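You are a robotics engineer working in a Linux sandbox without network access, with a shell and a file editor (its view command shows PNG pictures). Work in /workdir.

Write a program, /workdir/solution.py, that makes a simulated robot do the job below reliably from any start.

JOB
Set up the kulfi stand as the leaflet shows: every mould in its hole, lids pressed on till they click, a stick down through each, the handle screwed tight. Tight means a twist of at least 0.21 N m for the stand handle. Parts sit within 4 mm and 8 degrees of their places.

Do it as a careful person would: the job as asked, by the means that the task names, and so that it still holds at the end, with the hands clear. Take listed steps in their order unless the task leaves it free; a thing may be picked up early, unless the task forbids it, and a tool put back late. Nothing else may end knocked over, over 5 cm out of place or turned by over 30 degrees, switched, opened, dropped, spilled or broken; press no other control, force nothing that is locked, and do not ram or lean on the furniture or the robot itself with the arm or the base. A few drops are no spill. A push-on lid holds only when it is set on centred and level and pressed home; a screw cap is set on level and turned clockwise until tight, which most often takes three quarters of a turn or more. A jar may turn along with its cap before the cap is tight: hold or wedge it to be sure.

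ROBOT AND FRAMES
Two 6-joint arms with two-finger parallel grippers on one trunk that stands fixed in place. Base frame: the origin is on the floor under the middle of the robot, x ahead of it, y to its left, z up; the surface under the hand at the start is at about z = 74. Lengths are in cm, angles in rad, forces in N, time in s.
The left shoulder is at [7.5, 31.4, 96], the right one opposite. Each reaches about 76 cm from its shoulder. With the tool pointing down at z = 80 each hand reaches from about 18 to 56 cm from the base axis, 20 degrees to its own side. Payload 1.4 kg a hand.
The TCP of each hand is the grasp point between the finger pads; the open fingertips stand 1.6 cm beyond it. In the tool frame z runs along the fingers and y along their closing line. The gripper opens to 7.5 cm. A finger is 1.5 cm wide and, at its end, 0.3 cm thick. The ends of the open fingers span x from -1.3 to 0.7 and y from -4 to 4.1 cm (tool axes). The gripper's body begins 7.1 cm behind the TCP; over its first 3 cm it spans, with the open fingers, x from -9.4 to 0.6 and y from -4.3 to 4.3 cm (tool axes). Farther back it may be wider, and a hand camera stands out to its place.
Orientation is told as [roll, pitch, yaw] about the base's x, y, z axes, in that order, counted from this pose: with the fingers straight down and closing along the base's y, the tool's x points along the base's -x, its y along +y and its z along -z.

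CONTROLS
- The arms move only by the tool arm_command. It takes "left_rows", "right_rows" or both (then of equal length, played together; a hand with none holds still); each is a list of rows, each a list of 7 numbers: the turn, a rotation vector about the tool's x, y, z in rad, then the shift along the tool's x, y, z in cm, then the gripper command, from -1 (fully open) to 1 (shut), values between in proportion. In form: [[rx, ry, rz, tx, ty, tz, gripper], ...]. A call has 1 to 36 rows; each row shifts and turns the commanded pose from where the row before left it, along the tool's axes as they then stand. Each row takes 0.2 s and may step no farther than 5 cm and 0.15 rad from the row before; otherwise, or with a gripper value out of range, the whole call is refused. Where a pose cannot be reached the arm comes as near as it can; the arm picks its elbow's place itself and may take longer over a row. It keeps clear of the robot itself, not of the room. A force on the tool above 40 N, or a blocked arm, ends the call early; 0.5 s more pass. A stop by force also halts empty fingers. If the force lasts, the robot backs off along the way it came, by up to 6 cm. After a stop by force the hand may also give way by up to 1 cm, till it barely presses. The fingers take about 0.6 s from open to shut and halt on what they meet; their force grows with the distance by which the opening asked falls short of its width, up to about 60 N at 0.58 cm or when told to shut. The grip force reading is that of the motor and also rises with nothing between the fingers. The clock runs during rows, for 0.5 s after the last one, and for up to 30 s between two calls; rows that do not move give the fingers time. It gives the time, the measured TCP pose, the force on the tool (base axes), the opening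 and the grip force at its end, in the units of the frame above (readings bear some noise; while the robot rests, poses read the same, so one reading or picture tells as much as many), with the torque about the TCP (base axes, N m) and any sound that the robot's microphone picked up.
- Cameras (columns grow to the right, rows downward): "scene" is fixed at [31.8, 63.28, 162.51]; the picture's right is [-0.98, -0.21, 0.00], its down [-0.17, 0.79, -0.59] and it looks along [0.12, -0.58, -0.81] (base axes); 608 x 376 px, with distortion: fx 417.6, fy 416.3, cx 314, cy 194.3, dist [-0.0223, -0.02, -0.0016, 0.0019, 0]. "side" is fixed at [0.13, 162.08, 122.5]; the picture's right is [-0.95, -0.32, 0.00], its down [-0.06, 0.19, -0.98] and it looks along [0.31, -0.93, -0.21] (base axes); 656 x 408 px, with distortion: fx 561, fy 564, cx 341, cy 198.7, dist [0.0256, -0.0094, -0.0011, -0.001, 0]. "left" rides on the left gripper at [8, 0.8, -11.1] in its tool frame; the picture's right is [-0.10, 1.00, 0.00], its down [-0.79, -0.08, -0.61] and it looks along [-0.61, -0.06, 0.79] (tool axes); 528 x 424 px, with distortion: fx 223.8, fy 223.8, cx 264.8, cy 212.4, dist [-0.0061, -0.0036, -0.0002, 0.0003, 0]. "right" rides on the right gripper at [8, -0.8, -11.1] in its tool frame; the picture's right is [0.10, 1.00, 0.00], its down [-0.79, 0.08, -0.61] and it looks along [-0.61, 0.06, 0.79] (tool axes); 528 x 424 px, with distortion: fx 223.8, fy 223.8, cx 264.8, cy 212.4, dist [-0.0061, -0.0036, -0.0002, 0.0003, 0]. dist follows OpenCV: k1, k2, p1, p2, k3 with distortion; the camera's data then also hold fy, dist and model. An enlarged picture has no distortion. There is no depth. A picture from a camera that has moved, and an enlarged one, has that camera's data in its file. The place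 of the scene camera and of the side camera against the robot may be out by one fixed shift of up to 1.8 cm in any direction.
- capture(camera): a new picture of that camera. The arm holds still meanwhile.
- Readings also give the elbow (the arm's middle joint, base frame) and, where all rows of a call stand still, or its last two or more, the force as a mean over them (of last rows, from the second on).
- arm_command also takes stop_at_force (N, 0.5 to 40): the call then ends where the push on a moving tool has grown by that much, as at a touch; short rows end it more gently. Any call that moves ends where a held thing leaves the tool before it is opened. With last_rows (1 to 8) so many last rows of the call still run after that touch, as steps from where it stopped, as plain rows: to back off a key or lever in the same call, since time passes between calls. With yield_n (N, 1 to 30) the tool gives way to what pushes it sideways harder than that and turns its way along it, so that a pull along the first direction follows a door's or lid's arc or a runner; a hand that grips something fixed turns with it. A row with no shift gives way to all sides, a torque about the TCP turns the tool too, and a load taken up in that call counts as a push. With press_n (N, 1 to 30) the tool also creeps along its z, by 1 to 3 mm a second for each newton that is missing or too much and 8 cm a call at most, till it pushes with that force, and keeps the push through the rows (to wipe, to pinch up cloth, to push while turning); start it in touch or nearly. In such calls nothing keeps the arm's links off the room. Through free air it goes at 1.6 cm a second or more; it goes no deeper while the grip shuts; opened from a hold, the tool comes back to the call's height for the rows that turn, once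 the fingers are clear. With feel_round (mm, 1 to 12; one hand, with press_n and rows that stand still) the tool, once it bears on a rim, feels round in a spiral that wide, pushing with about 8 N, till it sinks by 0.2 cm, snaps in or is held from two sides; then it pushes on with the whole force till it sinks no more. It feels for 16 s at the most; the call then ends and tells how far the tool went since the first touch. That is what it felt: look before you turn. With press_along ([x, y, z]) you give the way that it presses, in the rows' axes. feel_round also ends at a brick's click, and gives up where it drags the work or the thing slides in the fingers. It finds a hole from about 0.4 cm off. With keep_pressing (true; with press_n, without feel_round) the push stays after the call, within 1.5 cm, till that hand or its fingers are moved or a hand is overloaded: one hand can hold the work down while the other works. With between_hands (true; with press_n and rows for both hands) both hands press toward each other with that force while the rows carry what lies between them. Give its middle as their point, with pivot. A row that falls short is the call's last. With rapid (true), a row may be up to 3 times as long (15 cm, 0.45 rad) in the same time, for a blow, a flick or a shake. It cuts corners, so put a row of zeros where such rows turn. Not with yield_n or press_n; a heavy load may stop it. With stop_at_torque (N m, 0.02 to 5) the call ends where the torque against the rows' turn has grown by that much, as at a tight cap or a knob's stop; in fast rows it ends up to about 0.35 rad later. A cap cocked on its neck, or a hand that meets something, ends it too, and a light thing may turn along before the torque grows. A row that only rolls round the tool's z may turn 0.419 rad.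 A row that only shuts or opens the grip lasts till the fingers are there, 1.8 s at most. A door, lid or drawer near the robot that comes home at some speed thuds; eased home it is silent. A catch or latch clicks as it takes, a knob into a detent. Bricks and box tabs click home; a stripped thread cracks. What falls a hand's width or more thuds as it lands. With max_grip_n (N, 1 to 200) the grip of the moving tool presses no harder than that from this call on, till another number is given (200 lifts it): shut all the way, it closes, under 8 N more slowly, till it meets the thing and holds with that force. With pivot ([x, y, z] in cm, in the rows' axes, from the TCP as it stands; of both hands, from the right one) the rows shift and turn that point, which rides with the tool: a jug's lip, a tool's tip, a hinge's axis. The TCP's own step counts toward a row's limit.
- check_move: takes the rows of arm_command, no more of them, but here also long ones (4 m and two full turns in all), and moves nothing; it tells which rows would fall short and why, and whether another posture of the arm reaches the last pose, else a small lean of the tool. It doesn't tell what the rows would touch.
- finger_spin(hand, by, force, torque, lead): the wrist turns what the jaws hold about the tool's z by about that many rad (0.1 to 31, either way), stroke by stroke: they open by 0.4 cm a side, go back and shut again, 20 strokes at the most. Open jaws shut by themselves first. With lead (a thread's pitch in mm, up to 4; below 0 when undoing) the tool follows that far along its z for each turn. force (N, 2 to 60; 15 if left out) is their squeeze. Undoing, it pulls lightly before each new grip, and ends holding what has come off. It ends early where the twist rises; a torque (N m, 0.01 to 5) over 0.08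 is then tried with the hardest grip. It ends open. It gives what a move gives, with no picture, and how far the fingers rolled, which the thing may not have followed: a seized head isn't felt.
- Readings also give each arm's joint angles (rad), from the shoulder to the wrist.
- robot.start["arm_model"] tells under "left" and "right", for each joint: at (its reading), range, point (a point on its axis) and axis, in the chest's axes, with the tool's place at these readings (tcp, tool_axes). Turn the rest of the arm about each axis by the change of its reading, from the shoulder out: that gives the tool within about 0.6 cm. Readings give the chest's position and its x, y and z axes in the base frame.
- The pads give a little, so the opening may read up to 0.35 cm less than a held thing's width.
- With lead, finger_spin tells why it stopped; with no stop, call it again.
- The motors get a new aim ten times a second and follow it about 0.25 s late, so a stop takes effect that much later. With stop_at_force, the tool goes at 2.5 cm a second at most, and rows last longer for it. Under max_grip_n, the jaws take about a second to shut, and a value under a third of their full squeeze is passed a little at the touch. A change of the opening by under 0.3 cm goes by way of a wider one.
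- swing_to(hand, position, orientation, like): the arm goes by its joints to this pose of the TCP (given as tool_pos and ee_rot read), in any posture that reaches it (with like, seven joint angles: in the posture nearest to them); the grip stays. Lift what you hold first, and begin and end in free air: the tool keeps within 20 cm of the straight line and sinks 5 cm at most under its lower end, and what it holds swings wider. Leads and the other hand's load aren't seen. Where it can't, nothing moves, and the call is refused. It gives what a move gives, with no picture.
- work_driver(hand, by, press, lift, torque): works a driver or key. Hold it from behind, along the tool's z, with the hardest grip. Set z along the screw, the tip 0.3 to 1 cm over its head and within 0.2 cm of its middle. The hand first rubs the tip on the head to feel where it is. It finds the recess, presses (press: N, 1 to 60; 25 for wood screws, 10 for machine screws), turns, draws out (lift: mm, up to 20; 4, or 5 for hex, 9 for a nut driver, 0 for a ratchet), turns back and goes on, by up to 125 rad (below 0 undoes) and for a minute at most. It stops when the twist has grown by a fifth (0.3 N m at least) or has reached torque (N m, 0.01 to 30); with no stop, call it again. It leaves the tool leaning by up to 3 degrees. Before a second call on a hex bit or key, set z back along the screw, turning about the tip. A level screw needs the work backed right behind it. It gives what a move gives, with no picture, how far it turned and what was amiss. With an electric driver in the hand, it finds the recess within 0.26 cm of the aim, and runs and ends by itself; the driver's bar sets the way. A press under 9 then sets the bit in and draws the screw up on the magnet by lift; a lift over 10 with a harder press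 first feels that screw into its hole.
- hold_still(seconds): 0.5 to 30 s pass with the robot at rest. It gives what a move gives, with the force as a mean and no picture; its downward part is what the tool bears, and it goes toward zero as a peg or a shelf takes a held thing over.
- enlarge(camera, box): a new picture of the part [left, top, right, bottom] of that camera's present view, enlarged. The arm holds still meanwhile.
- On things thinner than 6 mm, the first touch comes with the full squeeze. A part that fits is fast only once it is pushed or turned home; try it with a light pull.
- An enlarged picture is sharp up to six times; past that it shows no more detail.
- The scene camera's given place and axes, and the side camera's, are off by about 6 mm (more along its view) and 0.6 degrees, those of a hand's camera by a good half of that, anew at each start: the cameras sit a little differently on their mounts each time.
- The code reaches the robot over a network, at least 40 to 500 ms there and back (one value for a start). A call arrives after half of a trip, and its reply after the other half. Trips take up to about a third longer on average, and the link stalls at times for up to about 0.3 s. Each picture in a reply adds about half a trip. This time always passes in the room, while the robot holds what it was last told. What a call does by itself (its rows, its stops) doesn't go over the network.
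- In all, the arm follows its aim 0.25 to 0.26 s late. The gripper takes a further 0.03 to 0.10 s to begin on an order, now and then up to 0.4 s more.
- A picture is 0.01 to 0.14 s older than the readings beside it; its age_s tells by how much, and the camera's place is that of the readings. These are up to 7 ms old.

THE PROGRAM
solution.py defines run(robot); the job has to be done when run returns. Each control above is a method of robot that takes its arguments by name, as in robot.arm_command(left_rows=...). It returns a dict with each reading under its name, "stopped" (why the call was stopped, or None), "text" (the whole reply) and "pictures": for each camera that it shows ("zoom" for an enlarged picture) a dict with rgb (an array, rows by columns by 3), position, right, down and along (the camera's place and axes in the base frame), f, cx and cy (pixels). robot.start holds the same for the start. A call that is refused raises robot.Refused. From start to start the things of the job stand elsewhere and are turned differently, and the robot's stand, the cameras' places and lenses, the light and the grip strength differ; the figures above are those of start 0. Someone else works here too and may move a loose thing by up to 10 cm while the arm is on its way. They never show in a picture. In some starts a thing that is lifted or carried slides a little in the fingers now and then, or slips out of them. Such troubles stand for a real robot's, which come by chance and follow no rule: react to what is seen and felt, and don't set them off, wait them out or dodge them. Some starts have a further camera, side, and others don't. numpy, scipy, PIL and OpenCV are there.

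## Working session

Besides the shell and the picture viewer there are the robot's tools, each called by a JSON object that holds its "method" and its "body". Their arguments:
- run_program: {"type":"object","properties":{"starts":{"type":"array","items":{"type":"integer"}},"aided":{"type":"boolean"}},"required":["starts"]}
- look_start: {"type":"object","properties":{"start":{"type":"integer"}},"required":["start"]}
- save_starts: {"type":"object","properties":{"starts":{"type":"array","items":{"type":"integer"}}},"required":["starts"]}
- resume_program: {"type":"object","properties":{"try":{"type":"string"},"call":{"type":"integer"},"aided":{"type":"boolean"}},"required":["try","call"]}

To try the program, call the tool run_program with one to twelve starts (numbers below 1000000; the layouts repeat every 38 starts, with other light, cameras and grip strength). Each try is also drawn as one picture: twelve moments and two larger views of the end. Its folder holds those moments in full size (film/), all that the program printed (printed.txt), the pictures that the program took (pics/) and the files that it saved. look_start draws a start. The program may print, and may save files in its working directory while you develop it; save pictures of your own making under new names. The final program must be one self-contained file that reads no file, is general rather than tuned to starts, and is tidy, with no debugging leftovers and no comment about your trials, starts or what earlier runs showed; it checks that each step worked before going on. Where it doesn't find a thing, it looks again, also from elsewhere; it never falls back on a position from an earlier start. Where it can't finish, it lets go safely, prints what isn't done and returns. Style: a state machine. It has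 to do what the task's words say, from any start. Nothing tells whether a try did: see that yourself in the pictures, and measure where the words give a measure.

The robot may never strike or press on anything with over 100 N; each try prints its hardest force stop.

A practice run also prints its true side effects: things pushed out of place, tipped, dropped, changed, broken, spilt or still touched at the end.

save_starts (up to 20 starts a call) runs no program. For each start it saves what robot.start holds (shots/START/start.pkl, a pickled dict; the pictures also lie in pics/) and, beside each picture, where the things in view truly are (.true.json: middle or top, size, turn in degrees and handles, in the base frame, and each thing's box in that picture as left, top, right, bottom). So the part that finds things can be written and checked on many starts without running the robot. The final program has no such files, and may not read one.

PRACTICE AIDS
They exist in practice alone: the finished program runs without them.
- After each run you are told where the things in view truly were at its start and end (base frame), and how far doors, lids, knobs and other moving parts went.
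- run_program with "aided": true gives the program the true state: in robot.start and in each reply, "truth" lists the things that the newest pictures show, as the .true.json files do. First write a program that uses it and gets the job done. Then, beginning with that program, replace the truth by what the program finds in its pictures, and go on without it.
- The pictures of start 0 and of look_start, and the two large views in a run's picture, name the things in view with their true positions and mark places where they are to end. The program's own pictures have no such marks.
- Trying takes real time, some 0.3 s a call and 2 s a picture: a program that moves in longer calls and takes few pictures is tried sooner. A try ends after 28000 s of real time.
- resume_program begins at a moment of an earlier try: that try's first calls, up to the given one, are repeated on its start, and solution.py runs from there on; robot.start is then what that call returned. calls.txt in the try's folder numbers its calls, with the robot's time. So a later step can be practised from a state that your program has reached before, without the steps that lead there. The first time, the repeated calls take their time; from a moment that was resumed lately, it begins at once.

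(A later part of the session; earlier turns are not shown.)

```bash
cd /workdir; cat src/b_shapes.py src/c_view.py
```

```text
# ---------------------------------------------------------------- the parts' shapes

# How an edge looks, in the channels grey, green and warm: inside minus outside.
DARK, GREEN, WARM, ANY = np.array([[-1, 0, 0], [0, 1, 0], [0, 0, 1], [0, 0, 0]], np.float32)

TRAY_HEIGHT = 1.2
RIM_RADIUS, COLLAR_TOP, STUD_TOP, DISH_FLOOR = 8.6, 5.3, 8.2, 0.3
PLATE_TOP, HUB_RADIUS, HUB_TOP, HOLE_CIRCLE, HOLE_RADIUS = 0.16, 1.2, 1.6, 6.0, 1.98
MOULD_FOOT, MOULD_RADIUS, MOULD_FLOOR, MOULD_TOP = 1.35, 2.2, 0.2, 8.8
LID_RADIUS, LID_SEAT, LID_DECK, TUBE_RADIUS, LID_TOP = 2.5, 1.0, 1.2, 0.7, 2.0
STICK_RADIUS, STICK_TOP = 0.275, 13.0
THREAD_START, KNOB_RADIUS, KNOB_FOOT, HANDLE_TOP = 0.57, 1.5, 7.8, 9.6
TRAY_SIZES = {"wide tray": 15.5, "narrow tray": 13.06}
RACK, RACK_AT = (1.52, 12.1, 2.95), (9.55, 0, TRAY_HEIGHT)
HOLES = HOLE_CIRCLE * heading(np.arange(6) * np.pi / 3)
OPEN = 7.5


def spread(span, step, least=3):
    count = int(np.clip(span / step, least, 160))
    return (np.arange(count) + 0.5) / count


class Edge:
    """trace(eye, step) gives points on the edge, its direction and its outward side."""

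    def __init__(self, look, weight):
        self.look, self.weight = look, weight


class Ring(Edge):
    def __init__(self, z, radius, look, weight=1.0, half=None, centre=(0, 0, 0)):
        super().__init__(look, weight)
        self.centre, self.radius, self.half = at_height(centre, z), radius, half

    def trace(self, eye, step):
        out = heading(2 * np.pi * spread(2 * np.pi * self.radius, step, 12))
        points = self.centre + self.radius * out
        facing = np.sum(out * (eye - points), 1) * (eye[2] - self.centre[2])
        keep = {None: facing == facing, "far": facing < 0, "near": facing > 0}[self.half]
        return points[keep], np.cross(UP, out[keep]), out[keep]


class Flanks(Edge):
    def __init__(self, z0, z1, r0, r1, look, weight=1.0):
        super().__init__(look, weight)
        self.z0, self.z1, self.r0, self.slope = z0, z1, r0, (r1 - r0) / (z1 - z0)

    def trace(self, eye, step):
        cosine = (self.r0 + self.slope * (eye[2] - self.z0)) / max(length(eye[:2]), 1e-6)
        if abs(cosine) > 0.95:
            return (np.zeros((0, 3)),) * 3
        span = self.z1 - self.z0
        rise = span * spread(span * length(eye[:2]) / length(eye), step, 2)
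        out = heading(bearing(eye) + np.repeat([-1, 1], len(rise)) * np.arccos(cosine))
        rise = np.tile(rise, 2)[:, None]
        return out * (self.r0 + self.slope * rise) + UP * (self.z0 + rise), unit(out * self.slope + UP), out


class Line(Edge):
    def __init__(self, a, b, out, look, weight=1.0, half=None):
        super().__init__(look, weight)
        self.a, self.b, self.out, self.half = np.array(a, float), np.array(b, float), np.array(out, float), half

    def trace(self, eye, step):
        if self.half and (self.out @ (eye - self.a) > 0) != (self.half == "near"):
            return (np.zeros((0, 3)),) * 3
        points = self.a + spread(length(self.b - self.a), step)[:, None] * (self.b - self.a)
        return points, np.tile(unit(self.b - self.a), (len(points), 1)), np.tile(self.out, (len(points), 1))


def box_edges(hx, hy, height, look, weight, near_weight, centre=(0, 0, 0)):
    edges = []
    for out, reach, width in (((1, 0, 0), hx, hy), ((-1, 0, 0), hx, hy), ((0, 1, 0), hy, hx), ((0, -1, 0), hy, hx)):
        middle, along = np.multiply(out, reach) + centre, np.cross(UP, out) * (width - 0.4)
        edges.append(Line(middle - along + UP * height, middle + along + UP * height, out, look, weight, "far"))
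        edges.append(Line(middle - along, middle + along, out, look, near_weight, "near"))
    return edges


def drum(z0, z1, r0, r1=None):
    rim = heading(np.arange(16) * np.pi / 8)
    return np.r_[rim * r0 + UP * z0, rim * (r1 or r0) + UP * z1]


def block(xs, ys, zs):
    return grid(xs, ys, zs).astype(float)


class Shape:
    """Edges to look for, and convex solids that hide what lies behind them."""

    def __init__(self, edges=(), solids=()):
        self.edges, self.solids = list(edges), list(solids)
        self.faces = [np.unique(ConvexHull(s).equations.round(5), axis=0) for s in self.solids]
        corners = np.concatenate(self.solids) if self.solids else np.zeros((1, 3))
        self.middle, self.top = (corners.min(0) + corners.max(0)) / 2, corners[:, 2].max()
        self.reach = float(np.linalg.norm(corners - self.middle, axis=1).max())


def finger_shape(side):
    """One finger, from the middle of its tip's inner edge, in tool axes."""
    tip = [(0.55, 0, 0), (-0.5, 0, 0), (0.6, 0.25, 0), (-0.5, 0.25, 0)]
    knee = [(0.9, 0, -3.0), (-3.2, 0.1, -3.0), (0.9, 0.68, -3.0), (-3.2, 0.68, -3.0)]
    root = [(1.15, 0.3, -8.2), (-9.4, 0.3, -8.2), (1.15, 2.7, -8.2), (-9.4, 2.7, -8.2)]
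    return Shape(solids=[np.array(a + b) * [1, side, 1] for a, b in ((tip, knee), (knee, root))])


def open_jaws_shape():
    outer = [(0.79, 0.154, -0.113), (0.883, 0.63, -3.076), (1.041, 1.888, -6.387)]
    inner = [(0.492, 0.008, 0.0), (-0.492, 0.006, 0.0), (-1.747, 0.002, -1.44), (-4.028, 0.15, -4.031)]
    edges = []
    for side in (-1, 1):
        for corners, out in ((outer, side), (inner, -side)):
            corners = (np.array(corners) + [0, OPEN / 2, 0]) * [1, side, 1]
            edges += [Line(a, b, (0, out, 0), DARK) for a, b in zip(corners, corners[1:])]
        edges.append(Line((0.58, side * (OPEN / 2 + 0.02), 0), (0.58, side * (OPEN / 2 + 0.1), 0), UP, DARK, 4.0))
    return Shape(edges)


def mould_radius(z):
    return MOULD_FOOT + (MOULD_RADIUS - MOULD_FOOT) * z / MOULD_TOP


def tray_edges(kind):
    return box_edges(TRAY_SIZES[kind], TRAY_SIZES[kind], 1.0, DARK, 0.6, 0.2)


SHAPES = {
    "stand": Shape(
        [Ring(0.9, 8.5, ANY, 0.15, "far"), Ring(0.9, 8.5, ANY, 0.15, "near"),
         Flanks(0.7, 4.6, 0.7, 0.7, ANY), Ring(COLLAR_TOP, 1.5, ANY, 0.5),
         Flanks(COLLAR_TOP + 0.2, STUD_TOP - 0.2, 0.4, 0.4, ANY), Ring(STUD_TOP, 0.36, ANY, 0.5, "far")],
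        [drum(0, 4.8, 0.7), drum(4.8, COLLAR_TOP, 1.5), drum(COLLAR_TOP, STUD_TOP, 0.4)]),
    "plate": Shape(
        [Ring(PLATE_TOP, RIM_RADIUS, ANY, 1.0, "far"), Ring(PLATE_TOP / 2, RIM_RADIUS, ANY, 0.5, "near"),
         Ring(HUB_TOP, 0.44, DARK), Flanks(0.3, HUB_TOP - 0.1, HUB_RADIUS, HUB_RADIUS, ANY, 0.5)]
        + [Ring(PLATE_TOP, HOLE_RADIUS, ANY, 1.0, "near", hole) for hole in HOLES]
        + [Ring(PLATE_TOP / 2, HOLE_RADIUS, ANY, 0.5, "far", hole) for hole in HOLES],
        [drum(0, PLATE_TOP, RIM_RADIUS), drum(PLATE_TOP, HUB_TOP, HUB_RADIUS)]),
    "mould": Shape(
        [Ring(MOULD_TOP, MOULD_RADIUS - 0.02, ANY),
         Flanks(0.3, 8.5, mould_radius(0.3), mould_radius(8.5), ANY), Ring(0.05, MOULD_FOOT, ANY, 0.3, "near")],
        [drum(0, MOULD_TOP, MOULD_FOOT, MOULD_RADIUS)]),
    "lid": Shape(
        [Ring(LID_DECK - 0.03, LID_RADIUS, GREEN, 1.0, "far"), Ring(0, LID_RADIUS, GREEN, 1.0, "near"),
         Flanks(0.1, LID_DECK - 0.1, LID_RADIUS, LID_RADIUS, GREEN), Ring(LID_TOP, 0.45, DARK, 0.5)],
        [drum(0, LID_DECK, LID_RADIUS), drum(LID_DECK, LID_TOP, TUBE_RADIUS)]),
    "stick": Shape(
        [Flanks(0.15, STICK_TOP - 0.15, STICK_RADIUS, STICK_RADIUS, WARM),
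         Ring(STICK_TOP, STICK_RADIUS - 0.03, WARM, 1.0, "far"), Ring(0, STICK_RADIUS - 0.03, WARM, 1.0, "near")],
        [drum(0, STICK_TOP, STICK_RADIUS)]),
    "handle": Shape(
        [Flanks(0.1, 1.6, 1.0, 1.0, ANY), Ring(0, 1.0, ANY, 0.5, "near"), Flanks(2.6, KNOB_FOOT, 0.48, 0.48, ANY),
         Flanks(KNOB_FOOT + 0.3, HANDLE_TOP - 0.3, 1.45, 1.45, DARK, 0.7),
         Ring(HANDLE_TOP, 1.4, DARK, 0.7, "far"), Ring(KNOB_FOOT, 1.4, DARK, 0.5, "near")],
        [drum(0, 1.9, 1.0), drum(1.9, KNOB_FOOT, 0.48), drum(KNOB_FOOT, HANDLE_TOP, KNOB_RADIUS)]),
    "wide tray": Shape(tray_edges("wide tray")),
    "narrow tray": Shape(
        tray_edges("narrow tray")[2:] + box_edges(*RACK, WARM, 0.5, 0.2, RACK_AT),
        [block((-RACK[0], RACK[0]), np.linspace(-RACK[1], RACK[1], 9), (0, RACK[2])) + RACK_AT]),
    "finger-": finger_shape(-1),
    "finger+": finger_shape(1),
    "palm": Shape(solids=[block((-9.4, 1.2), (-4.6, 4.6), (-22, -7.9))]),
    "open jaws": open_jaws_shape(),
}


Traits = namedtuple("Traits", "count radius spins")
TRAITS = {
    "wide tray": Traits(1, 0.0, np.radians([-12, -6, 0, 6, 12])),
    "narrow tray": Traits(1, 0.0, np.radians([-12, -6, 0, 6, 12])),
    "stand": Traits(1, RIM_RADIUS, [0.0]),
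    "plate": Traits(1, RIM_RADIUS, np.radians(np.arange(0, 60, 10))),
    "mould": Traits(6, MOULD_RADIUS, [0.0]),
    "lid": Traits(6, LID_RADIUS, [0.0]),
    "stick": Traits(6, STICK_RADIUS, [0.0]),
    "handle": Traits(1, KNOB_RADIUS, [0.0]),
}


SLOPES = {"mould": 0.096, "stick": 0.0, "handle": 0.055}  # of the long parts' axes, when they lie on their sides


def lying(kind, share, slope):
    """A long part on the floor, with its axis at this slope and that share of its length over the origin."""
    R, shape = turn_by([0, np.pi / 2 - slope, 0]), SHAPES[kind]
    return Pose([-share * shape.top * R[0, 2], 0, -(np.concatenate(shape.solids) @ R[2]).min()], R)


def rests(kind):
    """How a part may come to rest: poses over the floor, each with the headings to try and the search's coarseness."""
    def headings(count):
        return 2 * np.pi * np.arange(np.ceil(count)) / np.ceil(count)

    traits = TRAITS[kind]
    yield Pose(), traits.spins, 1.0
    if kind in SLOPES:
        for slope in (SLOPES[kind], 0.6, 1.1, -0.75, -np.pi / 2):
            yield lying(kind, 0.9, slope), headings((52 if kind == "stick" else 30) * np.cos(slope)), 1.4
    else:
        for tilt, spin in product((0.22, 0.45, 0.75), traits.spins):
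            propped = Pose(UP * traits.radius * np.sin(tilt), turn_by([0, tilt, 0]) @ turn_by(UP * spin))
            yield propped, headings(26 * tilt), 1.4


class Body:
    """A thing whose pose is known; the origin is the middle of its foot."""

    def __init__(self, kind, pose):
        self.kind, self.shape, self.pose = kind, SHAPES[kind], pose
        self.holder = None
        self.in_hand = None
        self.mouth = None
        self.slot = None
        self.support = 0.0
        self.shown = 0

    @property
    def p(self):
        return self.pose.p

    @property
    def middle(self):
        return self.pose.carry(self.shape.middle)

    @property
    def bottom(self):
        return self.box()[:, 2].min()

    @property
    def fallen(self):
        return self.pose.tilt > 0.17

    @property
    def held_at(self):
        """How far above its foot the fingertips are."""
        return self.in_hand.inverse().p[2]

    def point(self, z):
        return self.pose.carry(UP * z)

    def box(self, margin=0.0):
        """Points that enclose it."""
        reach = TRAITS[self.kind].radius + margin
        return self.pose.carry(drum(-margin, self.shape.top + margin, reach))

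    def clearance(self, points):
        """How near these points come to it."""
        local = self.pose.local(points)
        return min([(local @ faces[:, :3].T + faces[:, 3]).max(1).min() for faces in self.shape.faces], default=np.inf)

    def upright_at(self, place):
        return Pose(place, turn_onto(self.pose.axis, UP) @ self.pose.R)

    def nudge(self, change):
        self.pose = self.pose.moved(change[:3], change[3:])


# ---------------------------------------------------------------- pictures

Marks = namedtuple("Marks", "points uv normal look weight owner")


class View:
    """A picture with its camera."""

    def __init__(self, picture, eye):
        self.eye = eye
        self.rgb = np.ascontiguousarray(picture["rgb"])
        self.size = np.array(self.rgb.shape[1::-1])
        axes = np.array([picture["right"], picture["down"], picture["along"]]).T
        self.pose = Pose(picture["position"], Rotation.from_matrix(axes).as_matrix())
        self.f = np.array([picture["f"], picture.get("fy", picture["f"])])
        self.c = np.array([picture["cx"], picture["cy"]])
        self.dist = np.array(picture.get("dist", np.zeros(5)), float)
        r, g, b = cv2.GaussianBlur(self.rgb.astype(np.float32), (0, 0), 0.6).transpose(2, 0, 1)
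        self.channels = np.dstack([0.3 * r + 0.59 * g + 0.11 * b, 1.5 * g - 0.75 * (r + b), r - b])
        self.heeded, self.slopes, self.hands = np.ones(self.rgb.shape, np.float32), {}, None

    def mute(self, marks):
        """Leaves the edges at these marks out of all later ratings."""
        for (u, v), scale in zip(marks.uv.round().astype(int).tolist(), self.per_cm(marks.points)):
            cv2.circle(self.heeded, (u, v), int(1.5 + 0.12 * scale), (0, 0, 0), -1)
        self.slopes = {}

    def pixels(self, points):
        X = self.pose.local(points)
        z = np.maximum(X[..., 2], 0.5)
        x, y = X[..., 0] / z, X[..., 1] / z
        k1, k2, p1, p2, k3 = self.dist
        r2 = np.minimum(x * x + y * y, 3.0)
        g = 1 + r2 * (k1 + r2 * (k2 + r2 * k3))
        return np.stack([x * g + 2 * p1 * x * y + p2 * (r2 + 2 * x * x),
                         y * g + 2 * p2 * x * y + p1 * (r2 + 2 * y * y)], -1) * self.f + self.c

    def inside(self, uv):
        return np.all((uv > 3) & (uv < self.size - 4), -1)

    def per_cm(self, points):
        return self.f[0] / np.maximum(self.pose.local(points)[..., 2], 5.0)

    @staticmethod
    def sample(image, uv):
        spots = uv.reshape(-1, 2).astype(np.float32)
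        padded = np.r_[spots, np.zeros((256 - len(spots) % 256, 2), np.float32)].reshape(-1, 256, 2)
        values = cv2.remap(image, padded, None, cv2.INTER_LINEAR, borderMode=cv2.BORDER_REPLICATE)
        return values.reshape(-1, 3)[:len(spots)].reshape(*uv.shape[:-1], 3)

    def hidden(self, points, owner, blockers):
        """Which points lie behind a solid of one of the blockers."""
        hidden = np.zeros(len(points), bool)
        sight = unit(points - self.pose.p)
        for body in blockers:
            middle = body.middle - self.pose.p
            near = np.flatnonzero(middle @ middle - (sight @ middle) ** 2 < (body.shape.reach + 0.3) ** 2)
            if not len(near):
                continue
            start = body.pose.local(points[near])
            way = body.pose.local(self.pose.p) - start
            own = np.array([owner[i] is body for i in near])
            margin = np.where(own, -0.04, 0.08)[:, None]
            skip = np.where(own, 0.0, 0.2 / np.linalg.norm(way, axis=1))
            for faces in body.shape.faces:
                closing = way @ faces[:, :3].T + 1e-9
                t = (margin - start @ faces[:, :3].T - faces[:, 3]) / closing
                enter = np.maximum(np.where(closing < 0, t, -np.inf).max(1), skip)
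                hidden[near] |= enter < np.minimum(np.where(closing > 0, t, np.inf).min(1), 1.0)
        return hidden

    def marks(self, bodies, blockers, spacing=4.0, crop=True):
        """Points on the bodies' edges that this picture should show."""
        rows = []
        for body in bodies:
            eye = body.pose.local(self.pose.p)
            step = spacing / self.per_cm(body.middle)
            for edge in body.shape.edges:
                points, along, out = edge.trace(eye, step)
                count = len(points)
                rows.append((body.pose.carry(points), along @ body.pose.R.T, out @ body.pose.R.T,
                             np.tile(edge.look, (count, 1)), np.full(count, edge.weight), np.full(count, body)))
        points, along, out, look, weight, owner = (np.concatenate(column) for column in zip(*rows))
        uv = self.pixels(points)
        keep = np.flatnonzero((self.inside(uv) | (not crop)) & (self.pose.local(points)[:, 2] > 3))
        keep = keep[~self.hidden(points[keep], owner[keep], blockers)]
        points, uv = points[keep], uv[keep]
        normal = unit(self.pixels(points + 0.01 * along[keep]) - uv)[:, ::-1] * [-1, 1]
        normal *= np.where(np.sum(normal * (self.pixels(points + 0.01 * out[keep]) - uv), 1) < 0, -1, 1)[:, None]
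        return Marks(points, uv, normal, look[keep], weight[keep], owner[keep])

    @staticmethod
    def contrast(slope, look):
        """The part of a slope in three channels that counts for an edge of this look."""
        either = np.sqrt(slope ** 2 @ np.float32([1.0, 0.3, 0.3]))
        return np.where(look.any(-1), np.sum(slope * look, -1), either)

    def offsets(self, marks, reach):
        """How far the nearest fitting edge lies from each mark, in pixels, and how clear it is."""
        span = np.ceil(reach.max()) + 1.5
        steps = np.arange(-span, span + 0.1, 0.5)
        spots = marks.uv[:, None] + steps[:, None] * marks.normal[:, None]
        along = 1.3 * marks.normal[:, None, ::-1] * [-1, 1]
        profile = sum(self.sample(self.channels, spots + k * along) for k in (-1, 0, 1)) / 3
        slope = self.contrast((profile[:, :-4] - profile[:, 4:]) / 2, marks.look[:, None])
        before, here, after, steps = slope[:, :-2], slope[:, 1:-1], slope[:, 2:], steps[3:-3]
        peak = (here >= before) & (here > after) & (here > 1) & (np.abs(steps) <= reach[:, None])
        merit = np.where(peak, np.sqrt(np.abs(here)) * np.exp(-(steps / reach[:, None]) ** 2), 0)
        best = np.arange(len(merit)), merit.argmax(1)
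        a, b, c = before[best], here[best], after[best]
        offset = steps[best[1]] + 0.25 * (a - c) / np.minimum(a - 2 * b + c, -1e-3)
        found = merit[best] > 0
        return np.where(found, offset, 0), np.where(found, np.clip((b - 1) / 4, 0, 1), 0)

    def agreement(self, marks, uv, blur):
        """From -1 to 1: how well the picture at uv has the marks' edges."""
        if blur not in self.slopes:
            sharp = [cv2.Sobel(self.channels, cv2.CV_32F, *d) * self.heeded for d in ((1, 0), (0, 1))]
            self.slopes[blur] = [cv2.GaussianBlur(slope, (0, 0), blur) * (-blur / 8) for slope in sharp]
        du, dv = (self.sample(slope, uv) for slope in self.slopes[blur])
        nu, nv = marks.normal[:, :1].astype(np.float32), marks.normal[:, 1:].astype(np.float32)
        across = self.contrast(du * nu + dv * nv, marks.look)
        along = self.contrast(dv * nu - du * nv, marks.look) ** 2
        keyed = marks.look.any(-1)
        return (across * np.abs(across) - np.where(keyed, 0, along)) / (across ** 2 + along + np.where(keyed, 20, 4))

    def rate(self, bodies, shifts, blockers, blur):
        """How well the picture would bear these bodies out after each of the shifts."""
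        marks = self.marks(bodies, bodies, spacing=3 * blur, crop=False)
        if len(marks.uv) < 4:
            return np.zeros(len(shifts))
        rates = np.stack([self.pixels(marks.points + e) - self.pixels(marks.points - e) for e in np.eye(3) / 2])
        uv = marks.uv + np.tensordot(shifts, rates, 1)
        weight = marks.weight * self.inside(uv) * ~self.hidden(marks.points, marks.owner, blockers)
        weight = weight * self.sample(self.heeded, uv)[..., 0]
        return np.sum(weight * self.agreement(marks, uv, blur), 1) / np.maximum(weight.sum(1), 0.6 * marks.weight.sum())
```

```bash
cd /workdir; cp solution.py /tmp/final_044.py; rm -rf /tmp/src_044; cp -r src /tmp/src_044; grep -n "log(\|DEV\|truth\|open(" solution.py; awk 'length>120' solution.py | wc -l
```

```text
0
```

{"method": "run_program", "body": {"starts": [117,118,119,120,121,122,123,124,125,126,127,128]}}

```text
start 117: the program ran to its end; ended at 947 s after 626 calls; force stops 0; side effects: none; picture: runs/044_start117/film.png
truly, at the start (base frame, cm): kulfi stand middle [49.7, 7.1, 78.1], turned -97.0 degrees; holder plate middle [51.3, -26.3, 76.0], turned -73.0 degrees; kulfi mould middle [35.3, 40.3, 79.6], turned -88.0 degrees; kulfi mould middle [35.5, 32.1, 79.6], turned -88.0 degrees; kulfi mould middle [35.8, 23.9, 79.6], turned -88.0 degrees; kulfi mould middle [43.8, 40.5, 79.6], turned -88.0 degrees; kulfi mould middle [44.0, 32.3, 79.6], turned -88.0 degrees; kulfi mould middle [44.3, 24.1, 79.6], turned -88.0 degrees; bamboo stick middle [53.0, 42.8, 81.7], turned -88.0 degrees; bamboo stick middle [53.4, 38.6, 81.7], turned -88.0 degrees; bamboo stick middle [53.5, 34.6, 81.7], turned -88.0 degrees; bamboo stick middle [53.6, 30.6, 81.7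], turned -88.0 degrees; bamboo stick middle [53.5, 26.6, 81.7], turned -88.0 degrees; bamboo stick middle [53.6, 22.8, 81.7], turned -88.0 degrees; mould lid middle [32.8, -9.6, 76.2], turned -87.0 degrees; mould lid middle [33.3, -17.4, 76.2], turned -87.0 degrees
truly, at the end (base frame, cm): kulfi stand middle [37.1, 6.0, 78.1], turned -97.0 degrees; holder plate middle [37.2, 6.0, 80.0], turned -26.0 degrees; kulfi mould middle [42.1, 9.3, 78.7], turned -177.0 degrees; kulfi mould middle [42.5, 3.4, 78.7], turned -129.0 degrees; kulfi mould middle [37.5, 0.1, 78.7], turned -60.0 degrees; kulfi mould middle [31.7, 8.6, 78.7], turned 146.0 degrees; kulfi mould middle [32.1, 2.6, 78.7], turned -139.0 degrees; kulfi mould middle [36.7, 12.0, 78.7], turned -109.0 degrees; bamboo stick middle [31.7, 8.6, 81.1], turned -144.0 degrees; bamboo stick middle [36.7, 12.1, 81.1], turned -129.0 degrees; bamboo stick middle [32.1, 2.6, 81.1], turned -141.0 degrees; bamboo stick middle [42.1, 9.3, 81.1], turned -119.0 degrees; bamboo stick middle [37.6, 0.0, 81.1], turned -126.0 degrees; bamboo stick middle [42.6, 3.4, 81.1], turned -115.0 degrees; mould lid middle [31.7, 8.6, 83.1], turned -67.0 degrees; mould lid middle [42.5, 3.4, 83.1], turned -49.0 degrees
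the stand is set up; the handle bore a twist of 0.50 N m

start 118: the program ran to its end; ended at 1154 s after 636 calls; force stops 0; side effects: none; picture: runs/044_start118/film.png
truly, at the start (base frame, cm): kulfi stand middle [50.6, 8.1, 78.1], turned -93.0 degrees; holder plate middle [54.3, -26.9, 76.0], turned -73.0 degrees; kulfi mould middle [33.5, 40.9, 79.6], turned -91.0 degrees; kulfi mould middle [33.4, 32.8, 79.6], turned -91.0 degrees; kulfi mould middle [33.3, 24.6, 79.6], turned -91.0 degrees; kulfi mould middle [42.0, 40.8, 79.6], turned -91.0 degrees; kulfi mould middle [41.9, 32.6, 79.6], turned -91.0 degrees; kulfi mould middle [41.8, 24.4, 79.6], turned -91.0 degrees; bamboo stick middle [51.4, 42.6, 81.7], turned -91.0 degrees; bamboo stick middle [51.7, 38.5, 81.7], turned -91.0 degrees; bamboo stick middle [51.4, 34.5, 81.7], turned -91.0 degrees; bamboo stick middle [51.5, 30.5, 81.7], turned -91.0 degrees; bamboo stick middle [51.3, 26.5, 81.7], turned -91.0 degrees; bamboo stick middle [51.1, 22.6, 81.7], turned -91.0 degrees; mould lid middle [36.0, -10.0, 76.2], turned -87.0 degrees; mould lid middle [36.4, -17.8, 76.2], turned -87.0 degrees
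truly, at the end (base frame, cm): kulfi stand middle [36.5, 6.7, 78.1], turned -90.0 degrees; holder plate middle [36.5, 6.6, 80.0], turned -21.0 degrees; kulfi mould middle [41.1, 10.5, 78.7], turned -179.0 degrees; kulfi mould middle [42.2, 4.5, 78.7], turned -131.0 degrees; kulfi mould middle [37.5, 0.8, 78.7], turned -62.0 degrees; kulfi mould middle [31.0, 8.8, 78.7], turned -154.0 degrees; kulfi mould middle [31.9, 2.9, 78.7], turned -139.0 degrees; kulfi mould middle [35.6, 12.6, 78.7], turned -109.0 degrees; bamboo stick middle [31.0, 8.8, 81.1], turned -143.0 degrees; bamboo stick middle [35.7, 12.5, 81.1], turned -131.0 degrees; bamboo stick middle [32.0, 2.9, 81.1], turned -142.0 degrees; bamboo stick middle [41.2, 10.5, 81.1], turned -118.0 degrees; bamboo stick middle [37.5, 0.8, 81.1], turned -125.0 degrees; bamboo stick middle [42.2, 4.4, 81.1], turned -113.0 degrees; mould lid middle [31.0, 8.8, 83.1], turned -60.0 degrees; mould lid middle [42.2, 4.5, 83.1], turned -43.0 degrees
the stand is set up; the handle bore a twist of 0.58 N m

start 119: the program ran to its end; ended at 1091 s after 675 calls; force stops 0; side effects: none; picture: runs/044_start119/film.png
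truly, at the start (base frame, cm): kulfi stand middle [47.2, 7.3, 78.1], turned -84.0 degrees; holder plate middle [51.8, -27.6, 76.0], turned -78.0 degrees; kulfi mould middle [34.9, 40.7, 79.6], turned -92.0 degrees; kulfi mould middle [34.6, 32.5, 79.6], turned -92.0 degrees; kulfi mould middle [34.2, 24.3, 79.6], turned -92.0 degrees; kulfi mould middle [43.4, 40.3, 79.6], turned -92.0 degrees; kulfi mould middle [43.1, 32.1, 79.6], turned -92.0 degrees; kulfi mould middle [42.7, 23.9, 79.6], turned -92.0 degrees; bamboo stick middle [52.8, 41.9, 81.7], turned -92.0 degrees; bamboo stick middle [52.9, 37.7, 81.7], turned -92.0 degrees; bamboo stick middle [52.7, 33.7, 81.7], turned -92.0 degrees; bamboo stick middle [52.5, 29.7, 81.7], turned -92.0 degrees; bamboo stick middle [52.1, 25.7, 81.7], turned -92.0 degrees; bamboo stick middle [52.0, 21.9, 81.7], turned -92.0 degrees; mould lid middle [35.0, -9.2, 76.2], turned -92.0 degrees; mould lid middle [34.7, -17.0, 76.2], turned -92.0 degrees
truly, at the end (base frame, cm): kulfi stand middle [37.3, 6.8, 78.1], turned -84.0 degrees; holder plate middle [37.3, 6.8, 80.0], turned -30.0 degrees; kulfi mould middle [42.5, 9.8, 78.7], turned -171.0 degrees; kulfi mould middle [37.3, 0.8, 78.7], turned -100.0 degrees; kulfi mould middle [42.5, 3.8, 78.7], turned -116.0 degrees; kulfi mould middle [32.2, 9.8, 78.7], turned 136.0 degrees; kulfi mould middle [37.3, 12.8, 78.7], turned -124.0 degrees; kulfi mould middle [32.1, 3.8, 78.7], turned -127.0 degrees; bamboo stick middle [32.2, 9.8, 81.1], turned -145.0 degrees; bamboo stick middle [37.3, 12.7, 81.1], turned -130.0 degrees; bamboo stick middle [32.1, 3.7, 81.1], turned -143.0 degrees; bamboo stick middle [42.5, 9.7, 81.1], turned -120.0 degrees; bamboo stick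 middle [37.3, 0.7, 81.1], turned -129.0 degrees; bamboo stick middle [42.5, 3.8, 81.1], turned -114.0 degrees; mould lid middle [32.2, 9.8, 83.1], turned -60.0 degrees; mould lid middle [42.5, 3.8, 83.1], turned -62.0 degrees
pick: the stand is not where it should be
aim: the right hand cannot reach [42.5 10.  86.5]
the stand is set up; the handle bore a twist of 0.56 N m

start 120: the program ran to its end; ended at 1045 s after 696 calls; force stops 0; side effects: none; picture: runs/044_start120/film.png
truly, at the start (base frame, cm): kulfi stand middle [48.8, 8.4, 78.1], turned -88.0 degrees; holder plate middle [55.0, -26.9, 76.0], turned -80.0 degrees; kulfi mould middle [34.4, 40.8, 79.6], turned -91.0 degrees; kulfi mould middle [34.2, 32.6, 79.6], turned -91.0 degrees; kulfi mould middle [34.0, 24.4, 79.6], turned -91.0 degrees; kulfi mould middle [42.9, 40.6, 79.6], turned -91.0 degrees; kulfi mould middle [42.7, 32.4, 79.6], turned -91.0 degrees; kulfi mould middle [42.5, 24.2, 79.6], turned -91.0 degrees; bamboo stick middle [52.2, 42.3, 81.7], turned -91.0 degrees; bamboo stick middle [52.5, 38.2, 81.7], turned -91.0 degrees; bamboo stick middle [52.2, 34.2, 81.7], turned -91.0 degrees; bamboo stick middle [52.3, 30.3, 81.7], turned -91.0 degrees; bamboo stick middle [51.9, 26.2, 81.7], turned -91.0 degrees; bamboo stick middle [51.8, 22.4, 81.7], turned -91.0 degrees; mould lid middle [38.7, -8.1, 76.2], turned -94.0 degrees; mould lid middle [38.2, -15.9, 76.2], turned -94.0 degrees
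truly, at the end (base frame, cm): kulfi stand middle [39.3, 7.2, 78.1], turned -88.0 degrees; holder plate middle [39.3, 7.3, 80.0], turned -38.0 degrees; kulfi mould middle [38.5, 1.4, 78.7], turned -108.0 degrees; kulfi mould middle [43.9, 3.6, 78.7], turned -133.0 degrees; kulfi mould middle [44.9, 9.6, 78.7], turned -158.0 degrees; kulfi mould middle [34.5, 11.0, 78.7], turned -176.0 degrees; kulfi mould middle [40.2, 13.3, 78.7], turned -124.0 degrees; kulfi mould middle [33.8, 5.0, 78.7], turned -127.0 degrees; bamboo stick middle [34.6, 11.1, 81.1], turned -144.0 degrees; bamboo stick middle [33.8, 4.9, 81.1], turned -148.0 degrees; bamboo stick middle [40.3, 13.3, 81.1], turned -126.0 degrees; bamboo stick middle [38.4, 1.4, 81.1], turned -171.0 degrees; bamboo stick middle [45.0, 9.6, 81.1], turned -116.0 degrees; bamboo stick middle [44.0, 3.5, 81.1], turned -118.0 degrees; mould lid middle [34.5, 11.0, 83.1], turned -72.0 degrees; mould lid middle [43.9, 3.6, 83.1], turned -75.0 degrees
pick: the plate is not where it should be
insert: the plate has caught on something
aim: the right hand cannot reach [42.3  9.3 86.9]
insert: the lid has caught on something
the stand is set up; the handle bore a twist of 0.57 N m

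start 121: the program ran to its end; ended at 3107 s after 849 calls; force stops 0; side effects: kulfi mould0 on the floor; picture: runs/044_start121/film.png
truly, at the start (base frame, cm): kulfi stand middle [47.9, 7.6, 78.1], turned -86.0 degrees; holder plate middle [52.3, -25.3, 76.0], turned -76.0 degrees; kulfi mould middle [36.5, 40.2, 79.6], turned -90.0 degrees; kulfi mould middle [36.5, 32.0, 79.6], turned -90.0 degrees; kulfi mould middle [36.5, 23.8, 79.6], turned -90.0 degrees; kulfi mould middle [45.0, 40.2, 79.6], turned -90.0 degrees; kulfi mould middle [45.0, 32.0, 79.6], turned -90.0 degrees; kulfi mould middle [45.0, 23.8, 79.6], turned -90.0 degrees; bamboo stick middle [54.3, 42.2, 81.7], turned -90.0 degrees; bamboo stick middle [54.7, 38.0, 81.7], turned -90.0 degrees; bamboo stick middle [54.5, 34.0, 81.7], turned -90.0 degrees; bamboo stick middle [54.5, 30.0, 81.7], turned -90.0 degrees; bamboo stick middle [54.3, 26.0, 81.7], turned -90.0 degrees; bamboo stick middle [54.3, 22.2, 81.7], turned -90.0 degrees; mould lid middle [34.7, -7.8, 76.2], turned -90.0 degrees; mould lid middle [34.7, -15.6, 76.2], turned -90.0 degrees
truly, at the end (base frame, cm): kulfi stand middle [38.3, 7.1, 78.1], turned -86.0 degrees; holder plate middle [38.3, 7.1, 80.0], turned -32.0 degrees; kulfi mould middle [2.9, 39.7, 1.8], turned 81.0 degrees; kulfi mould middle [43.5, 3.8, 78.7], turned -129.0 degrees; kulfi mould middle [38.1, 1.0, 78.7], turned -70.0 degrees; kulfi mould middle [45.0, 40.2, 79.6], turned -90.0 degrees; kulfi mould middle [43.6, 9.9, 78.7], turned -150.0 degrees; kulfi mould middle [45.0, 23.8, 79.6], turned -90.0 degrees; bamboo stick middle [54.3, 42.2, 81.7], turned -90.0 degrees; bamboo stick middle [54.7, 38.0, 81.7],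 turned -90.0 degrees; bamboo stick middle [54.5, 34.0, 81.7], turned -90.0 degrees; bamboo stick middle [54.5, 30.0, 81.7], turned -90.0 degrees; bamboo stick middle [54.3, 26.0, 81.7], turned -90.0 degrees; bamboo stick middle [54.3, 22.2, 81.7], turned -90.0 degrees; mould lid middle [34.7, -7.8, 76.2], turned -90.0 degrees; mould lid middle [34.7, -15.6, 76.2], turned -90.0 degrees
aim: the mould slipped out of the left hand
pick_fallen: the fingers did not close on the mould as they should
pick_fallen: the mould is not where it should be
pick_fallen: the fingers did not close on the mould as they should
search: a mould is nowhere to be seen
search: a mould is nowhere to be seen
search: a mould is nowhere to be seen
not done: the handle is not tight; still to be placed: 0 plate, 3 mould, 6 lid, 6 stick, 1 handle

start 122: the program ran to its end; ended at 1313 s after 671 calls; force stops 0; side effects: none; picture: runs/044_start122/film.png
truly, at the start (base frame, cm): kulfi stand middle [53.0, 6.0, 78.1], turned -89.0 degrees; holder plate middle [52.1, -28.3, 76.0], turned -78.0 degrees; kulfi mould middle [35.0, 39.7, 79.6], turned -89.0 degrees; kulfi mould middle [35.1, 31.5, 79.6], turned -89.0 degrees; kulfi mould middle [35.2, 23.3, 79.6], turned -89.0 degrees; kulfi mould middle [43.5, 39.8, 79.6], turned -89.0 degrees; kulfi mould middle [43.6, 31.6, 79.6], turned -89.0 degrees; kulfi mould middle [43.7, 23.4, 79.6], turned -89.0 degrees; bamboo stick middle [52.8, 41.8, 81.7], turned -89.0 degrees; bamboo stick middle [53.1, 37.7, 81.7], turned -89.0 degrees; bamboo stick middle [53.1, 33.7, 81.7], turned -89.0 degrees; bamboo stick middle [53.3, 29.8, 81.7], turned -89.0 degrees; bamboo stick middle [53.0, 25.7, 81.7], turned -89.0 degrees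; bamboo stick middle [53.1, 21.9, 81.7], turned -89.0 degrees; mould lid middle [35.2, -10.1, 76.2], turned -92.0 degrees; mould lid middle [34.9, -17.9, 76.2], turned -92.0 degrees
truly, at the end (base frame, cm): kulfi stand middle [38.7, 5.8, 78.1], turned -91.0 degrees; holder plate middle [38.6, 5.8, 80.0], turned -32.0 degrees; kulfi mould middle [43.9, 8.6, 78.7], turned -180.0 degrees; kulfi mould middle [43.7, 2.7, 78.7], turned -130.0 degrees; kulfi mould middle [38.3, -0.2, 78.7], turned -71.0 degrees; kulfi mould middle [33.5, 9.2, 78.7], turned 145.0 degrees; kulfi mould middle [33.3, 3.0, 78.7], turned -140.0 degrees; kulfi mould middle [38.9, 11.8, 78.7], turned -110.0 degrees; bamboo stick middle [33.5, 9.1, 81.1], turned -144.0 degrees; bamboo stick middle [38.9, 11.7, 81.1], turned -131.0 degrees; bamboo stick middle [33.3, 3.0, 81.1], turned -142.0 degrees; bamboo stick middle [43.9, 8.6, 81.1], turned -121.0 degrees; bamboo stick middle [38.3, -0.3, 81.1], turned -128.0 degrees; bamboo stick middle [43.8, 2.7, 81.1], turned -115.0 degrees; mould lid middle [33.5, 9.2, 83.1], turned -73.0 degrees; mould lid middle [43.7, 2.7, 83.1], turned -55.0 degrees
aim: the right hand cannot reach [43.2  8.8 86.3]
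the stand is set up; the handle bore a twist of 0.48 N m

start 123: the program ran to its end; ended at 1052 s after 635 calls; force stops 0; side effects: none; picture: runs/044_start123/film.png
truly, at the start (base frame, cm): kulfi stand middle [49.5, 6.6, 78.1], turned -90.0 degrees; holder plate middle [56.1, -26.2, 76.0], turned -69.0 degrees; kulfi mould middle [36.5, 40.2, 79.6], turned -90.0 degrees; kulfi mould middle [36.5, 32.0, 79.6], turned -90.0 degrees; kulfi mould middle [36.5, 23.8, 79.6], turned -90.0 degrees; kulfi mould middle [45.0, 40.2, 79.6], turned -90.0 degrees; kulfi mould middle [45.0, 32.0, 79.6], turned -90.0 degrees; kulfi mould middle [45.0, 23.8, 79.6], turned -90.0 degrees; bamboo stick middle [54.3, 42.2, 81.7], turned -90.0 degrees; bamboo stick middle [54.7, 38.0, 81.7], turned -90.0 degrees; bamboo stick middle [54.5, 34.0, 81.7], turned -90.0 degrees; bamboo stick middle [54.5, 30.0, 81.7], turned -90.0 degrees; bamboo stick middle [54.3, 26.0, 81.7], turned -90.0 degrees; bamboo stick middle [54.3, 22.2, 81.7], turned -90.0 degrees; mould lid middle [36.5, -10.8, 76.2], turned -83.0 degrees; mould lid middle [37.5, -18.6, 76.2], turned -83.0 degrees
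truly, at the end (base frame, cm): kulfi stand middle [39.9, 5.1, 78.1], turned -89.0 degrees; holder plate middle [39.9, 5.1, 80.0], turned -24.0 degrees; kulfi mould middle [44.8, 8.6, 78.7], turned -177.0 degrees; kulfi mould middle [45.4, 2.6, 78.7], turned -129.0 degrees; kulfi mould middle [40.5, -0.9, 78.7], turned -60.0 degrees; kulfi mould middle [34.4, 7.5, 78.7], turned 146.0 degrees; kulfi mould middle [35.1, 1.5, 78.7], turned -138.0 degrees; kulfi mould middle [39.4, 11.0, 78.7], turned -111.0 degrees; bamboo stick middle [34.5, 7.5, 81.1], turned -145.0 degrees; bamboo stick middle [39.4, 10.9, 81.1], turned -130.0 degrees; bamboo stick middle [35.2, 1.5, 81.1], turned -140.0 degrees; bamboo stick middle [44.8, 8.6, 81.1], turned -119.0 degrees; bamboo stick middle [40.5, -0.9, 81.1], turned -126.0 degrees; bamboo stick middle [45.5, 2.6, 81.1], turned -114.0 degrees; mould lid middle [34.4, 7.5, 83.1], turned -60.0 degrees; mould lid middle [39.4, 11.0, 83.1], turned -91.0 degrees
the stand is set up; the handle bore a twist of 0.46 N m

start 124: the program ran to its end; ended at 1059 s after 659 calls; force stops 0; side effects: none; picture: runs/044_start124/film.png
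truly, at the start (base frame, cm): kulfi stand middle [48.5, 7.2, 78.1], turned -96.0 degrees; holder plate middle [52.0, -25.9, 76.0], turned -74.0 degrees; kulfi mould middle [34.8, 39.6, 79.6], turned -86.0 degrees; kulfi mould middle [35.3, 31.4, 79.6], turned -86.0 degrees; kulfi mould middle [35.9, 23.2, 79.6], turned -86.0 degrees; kulfi mould middle [43.3, 40.2, 79.6], turned -86.0 degrees; kulfi mould middle [43.8, 32.0, 79.6], turned -86.0 degrees; kulfi mould middle [44.4, 23.8, 79.6], turned -86.0 degrees; bamboo stick middle [52.5, 42.7, 81.7], turned -86.0 degrees; bamboo stick middle [53.1, 38.6, 81.7], turned -86.0 degrees; bamboo stick middle [53.2, 34.6, 81.7], turned -86.0 degrees; bamboo stick middle [53.4, 30.6, 81.7], turned -86.0 degrees; bamboo stick middle [53.5, 26.6, 81.7], turned -86.0 degrees; bamboo stick middle [53.8, 22.8, 81.7], turned -86.0 degrees; mould lid middle [33.9, -8.8, 76.2], turned -88.0 degrees; mould lid middle [34.2, -16.6, 76.2], turned -88.0 degrees
truly, at the end (base frame, cm): kulfi stand middle [37.5, 5.9, 78.1], turned -94.0 degrees; holder plate middle [37.5, 5.9, 80.0], turned -28.0 degrees; kulfi mould middle [37.7, -0.1, 78.7], turned -87.0 degrees; kulfi mould middle [42.8, 3.1, 78.7], turned -125.0 degrees; kulfi mould middle [42.7, 9.0, 78.7], turned -142.0 degrees; kulfi mould middle [37.4, 11.9, 78.7], turned -131.0 degrees; kulfi mould middle [32.4, 2.8, 78.7], turned -134.0 degrees; kulfi mould middle [32.2, 8.7, 78.7], turned 166.0 degrees; bamboo stick middle [32.2, 8.6, 81.1], turned -140.0 degrees; bamboo stick middle [37.4, 11.8, 81.1], turned -128.0 degrees; bamboo stick middle [32.4, 2.7, 81.1], turned -137.0 degrees; bamboo stick middle [42.7, 8.9, 81.1], turned -115.0 degrees; bamboo stick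 middle [37.7, -0.2, 81.1], turned -123.0 degrees; bamboo stick middle [42.9, 3.0, 81.1], turned -111.0 degrees; mould lid middle [32.2, 8.7, 83.1], turned -78.0 degrees; mould lid middle [42.8, 3.1, 83.1], turned -50.0 degrees
the stand is set up; the handle bore a twist of 0.64 N m

start 125: the program ran to its end; ended at 1027 s after 663 calls; force stops 0; side effects: none; picture: runs/044_start125/film.png
truly, at the start (base frame, cm): kulfi stand middle [51.4, 5.5, 78.1], turned -89.0 degrees; holder plate middle [52.1, -27.9, 76.0], turned -72.0 degrees; kulfi mould middle [36.5, 40.2, 79.6], turned -90.0 degrees; kulfi mould middle [36.5, 32.0, 79.6], turned -90.0 degrees; kulfi mould middle [36.5, 23.8, 79.6], turned -90.0 degrees; kulfi mould middle [45.0, 40.2, 79.6], turned -90.0 degrees; kulfi mould middle [45.0, 32.0, 79.6], turned -90.0 degrees; kulfi mould middle [45.0, 23.8, 79.6], turned -90.0 degrees; bamboo stick middle [54.3, 42.2, 81.7], turned -90.0 degrees; bamboo stick middle [54.7, 38.0, 81.7], turned -90.0 degrees; bamboo stick middle [54.5, 34.0, 81.7], turned -90.0 degrees; bamboo stick middle [54.5, 30.0, 81.7], turned -90.0 degrees; bamboo stick middle [54.3, 26.0, 81.7], turned -90.0 degrees; bamboo stick middle [54.3, 22.2, 81.7], turned -90.0 degrees; mould lid middle [33.4, -11.5, 76.2], turned -86.0 degrees; mould lid middle [34.0, -19.3, 76.2], turned -86.0 degrees
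truly, at the end (base frame, cm): kulfi stand middle [36.9, 5.1, 78.1], turned -87.0 degrees; holder plate middle [36.9, 5.0, 80.0], turned -21.0 degrees; kulfi mould middle [41.8, 8.8, 78.7], turned -176.0 degrees; kulfi mould middle [42.5, 2.8, 78.7], turned -128.0 degrees; kulfi mould middle [37.9, -0.9, 78.7], turned -60.0 degrees; kulfi mould middle [31.4, 7.2, 78.7], turned 147.0 degrees; kulfi mould middle [32.3, 1.2, 78.7], turned -137.0 degrees; kulfi mould middle [36.0, 11.0, 78.7], turned -110.0 degrees; bamboo stick middle [31.4, 7.3, 81.1], turned -141.0 degrees; bamboo stick middle [36.0, 11.0, 81.1], turned -130.0 degrees; bamboo stick middle [32.2, 1.2, 81.1], turned -140.0 degrees; bamboo stick middle [41.8, 8.7, 81.1], turned -118.0 degrees; bamboo stick middle [37.9, -1.0, 81.1], turned -126.0 degrees; bamboo stick middle [42.5, 2.7, 81.1], turned -114.0 degrees; mould lid middle [31.4, 7.2, 83.1], turned -62.0 degrees; mould lid middle [42.5, 2.8, 83.1], turned -42.0 degrees
the stand is set up; the handle bore a twist of 0.53 N m

start 126: the program ran to its end; ended at 1099 s after 683 calls; force stops 0; side effects: none; picture: runs/044_start126/film.png
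truly, at the start (base frame, cm): kulfi stand middle [52.2, 4.2, 78.1], turned -90.0 degrees; holder plate middle [52.5, -28.9, 76.0], turned -75.0 degrees; kulfi mould middle [36.5, 40.2, 79.6], turned -90.0 degrees; kulfi mould middle [36.5, 32.0, 79.6], turned -90.0 degrees; kulfi mould middle [36.5, 23.8, 79.6], turned -90.0 degrees; kulfi mould middle [45.0, 40.2, 79.6], turned -90.0 degrees; kulfi mould middle [45.0, 32.0, 79.6], turned -90.0 degrees; kulfi mould middle [45.0, 23.8, 79.6], turned -90.0 degrees; bamboo stick middle [54.3, 42.2, 81.7], turned -90.0 degrees; bamboo stick middle [54.7, 38.0, 81.7], turned -90.0 degrees; bamboo stick middle [54.5, 34.0, 81.7], turned -90.0 degrees; bamboo stick middle [54.5, 30.0, 81.7], turned -90.0 degrees; bamboo stick middle [54.3, 26.0, 81.7], turned -90.0 degrees; bamboo stick middle [54.3, 22.2, 81.7], turned -90.0 degrees; mould lid middle [34.6, -11.6, 76.2], turned -89.0 degrees; mould lid middle [34.7, -19.4, 76.2], turned -89.0 degrees
truly, at the end (base frame, cm): kulfi stand middle [40.0, 7.6, 78.1], turned -107.0 degrees; holder plate middle [40.0, 7.6, 80.0], turned -43.0 degrees; kulfi mould middle [45.7, 9.3, 78.7], turned 163.0 degrees; kulfi mould middle [44.4, 3.6, 78.7], turned -148.0 degrees; kulfi mould middle [38.6, 1.7, 78.7], turned -79.0 degrees; kulfi mould middle [35.5, 11.7, 78.7], turned 118.0 degrees; kulfi mould middle [34.3, 5.8, 78.7], turned -157.0 degrees; kulfi mould middle [41.3, 13.5, 78.7], turned -129.0 degrees; bamboo stick middle [35.6, 11.7, 81.1], turned -162.0 degrees; bamboo stick middle [41.3, 13.4, 81.1], turned -147.0 degrees; bamboo stick middle [34.3, 5.7, 81.1], turned -159.0 degrees; bamboo stick middle [45.6, 9.3, 81.1], turned -137.0 degrees; bamboo stick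 middle [38.6, 1.7, 81.1], turned -146.0 degrees; bamboo stick middle [44.4, 3.5, 81.1], turned -133.0 degrees; mould lid middle [35.5, 11.7, 83.1], turned -83.0 degrees; mould lid middle [44.4, 3.6, 83.1], turned -63.0 degrees
pick: the plate is not where it should be
screw: the stand is not where it was
the stand is set up; the handle bore a twist of 0.51 N m

start 127: the program ran to its end; ended at 1251 s after 715 calls; force stops 0; side effects: none; picture: runs/044_start127/film.png
truly, at the start (base frame, cm): kulfi stand middle [50.3, 6.6, 78.1], turned -97.0 degrees; holder plate middle [55.2, -27.6, 76.0], turned -74.0 degrees; kulfi mould middle [33.7, 40.8, 79.6], turned -92.0 degrees; kulfi mould middle [33.4, 32.6, 79.6], turned -92.0 degrees; kulfi mould middle [33.1, 24.4, 79.6], turned -92.0 degrees; kulfi mould middle [42.2, 40.5, 79.6], turned -92.0 degrees; kulfi mould middle [41.9, 32.3, 79.6], turned -92.0 degrees; kulfi mould middle [41.5, 24.1, 79.6], turned -92.0 degrees; bamboo stick middle [51.6, 42.0, 81.7], turned -92.0 degrees; bamboo stick middle [51.8, 38.0, 81.7], turned -92.0 degrees; bamboo stick middle [51.4, 33.9, 81.7], turned -92.0 degrees; bamboo stick middle [51.3, 29.9, 81.7], turned -92.0 degrees; bamboo stick middle [50.9, 25.9, 81.7], turned -92.0 degrees; bamboo stick middle [50.8, 22.1, 81.7], turned -92.0 degrees; mould lid middle [37.1, -10.6, 76.2], turned -88.0 degrees; mould lid middle [37.4, -18.4, 76.2], turned -88.0 degrees
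truly, at the end (base frame, cm): kulfi stand middle [36.7, 5.8, 78.1], turned -96.0 degrees; holder plate middle [36.7, 5.8, 80.0], turned -23.0 degrees; kulfi mould middle [41.5, 9.5, 78.7], turned 176.0 degrees; kulfi mould middle [42.3, 3.4, 78.7], turned -141.0 degrees; kulfi mould middle [37.5, -0.1, 78.7], turned -50.0 degrees; kulfi mould middle [31.1, 8.2, 78.7], turned 142.0 degrees; kulfi mould middle [36.0, 11.8, 78.7], turned -128.0 degrees; kulfi mould middle [31.9, 2.1, 78.7], turned -128.0 degrees; bamboo stick middle [31.2, 8.2, 81.1], turned -146.0 degrees; bamboo stick middle [36.0, 11.8, 81.1], turned -135.0 degrees; bamboo stick middle [31.9, 2.0, 81.1], turned -145.0 degrees; bamboo stick middle [41.6, 9.5, 81.1], turned -122.0 degrees; bamboo stick middle [37.5, -0.1, 81.1], turned -130.0 degrees; bamboo stick middle [42.3, 3.4, 81.1], turned -116.0 degrees; mould lid middle [31.1, 8.2, 83.1], turned -62.0 degrees; mould lid middle [42.3, 3.4, 83.1], turned -45.0 degrees
pick: the stand is not where it should be
aim: the mould slipped out of the left hand
insert: the lid has caught on something
the stand is set up; the handle bore a twist of 0.45 N m

start 128: the program ran to its end; ended at 1070 s after 646 calls; force stops 0; side effects: none; picture: runs/044_start128/film.png
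truly, at the start (base frame, cm): kulfi stand middle [46.5, 7.4, 78.1], turned -87.0 degrees; holder plate middle [51.2, -26.2, 76.0], turned -80.0 degrees; kulfi mould middle [36.5, 40.2, 79.6], turned -90.0 degrees; kulfi mould middle [36.5, 32.0, 79.6], turned -90.0 degrees; kulfi mould middle [36.5, 23.8, 79.6], turned -90.0 degrees; kulfi mould middle [45.0, 40.2, 79.6], turned -90.0 degrees; kulfi mould middle [45.0, 32.0, 79.6], turned -90.0 degrees; kulfi mould middle [45.0, 23.8, 79.6], turned -90.0 degrees; bamboo stick middle [54.3, 42.2, 81.7], turned -90.0 degrees; bamboo stick middle [54.7, 38.0, 81.7], turned -90.0 degrees; bamboo stick middle [54.5, 34.0, 81.7], turned -90.0 degrees; bamboo stick middle [54.5, 30.0, 81.7], turned -90.0 degrees; bamboo stick middle [54.3, 26.0, 81.7], turned -90.0 degrees; bamboo stick middle [54.3, 22.2, 81.7], turned -90.0 degrees; mould lid middle [35.0, -7.3, 76.2], turned -94.0 degrees; mould lid middle [34.4, -15.1, 76.2], turned -94.0 degrees
truly, at the end (base frame, cm): kulfi stand middle [38.8, 7.3, 78.1], turned -86.0 degrees; holder plate middle [38.8, 7.3, 80.0], turned -33.0 degrees; kulfi mould middle [44.2, 9.9, 78.7], turned 174.0 degrees; kulfi mould middle [43.8, 4.0, 78.7], turned -133.0 degrees; kulfi mould middle [38.5, 1.4, 78.7], turned -69.0 degrees; kulfi mould middle [33.8, 10.7, 78.7], turned 141.0 degrees; kulfi mould middle [33.5, 4.6, 78.7], turned -140.0 degrees; kulfi mould middle [39.2, 13.4, 78.7], turned -107.0 degrees; bamboo stick middle [33.8, 10.7, 81.1], turned -142.0 degrees; bamboo stick middle [39.1, 13.4, 81.1], turned -127.0 degrees; bamboo stick middle [33.5, 4.5, 81.1], turned -140.0 degrees; bamboo stick middle [44.2, 9.9, 81.1], turned -118.0 degrees; bamboo stick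 middle [38.5, 1.3, 81.1], turned -122.0 degrees; bamboo stick middle [43.8, 3.9, 81.1], turned -115.0 degrees; mould lid middle [33.8, 10.7, 83.1], turned -84.0 degrees; mould lid middle [43.8, 4.0, 83.1], turned -70.0 degrees
aim: the right hand cannot reach [43.2  9.3 86.5]
the stand is set up; the handle bore a twist of 0.45 N m
```

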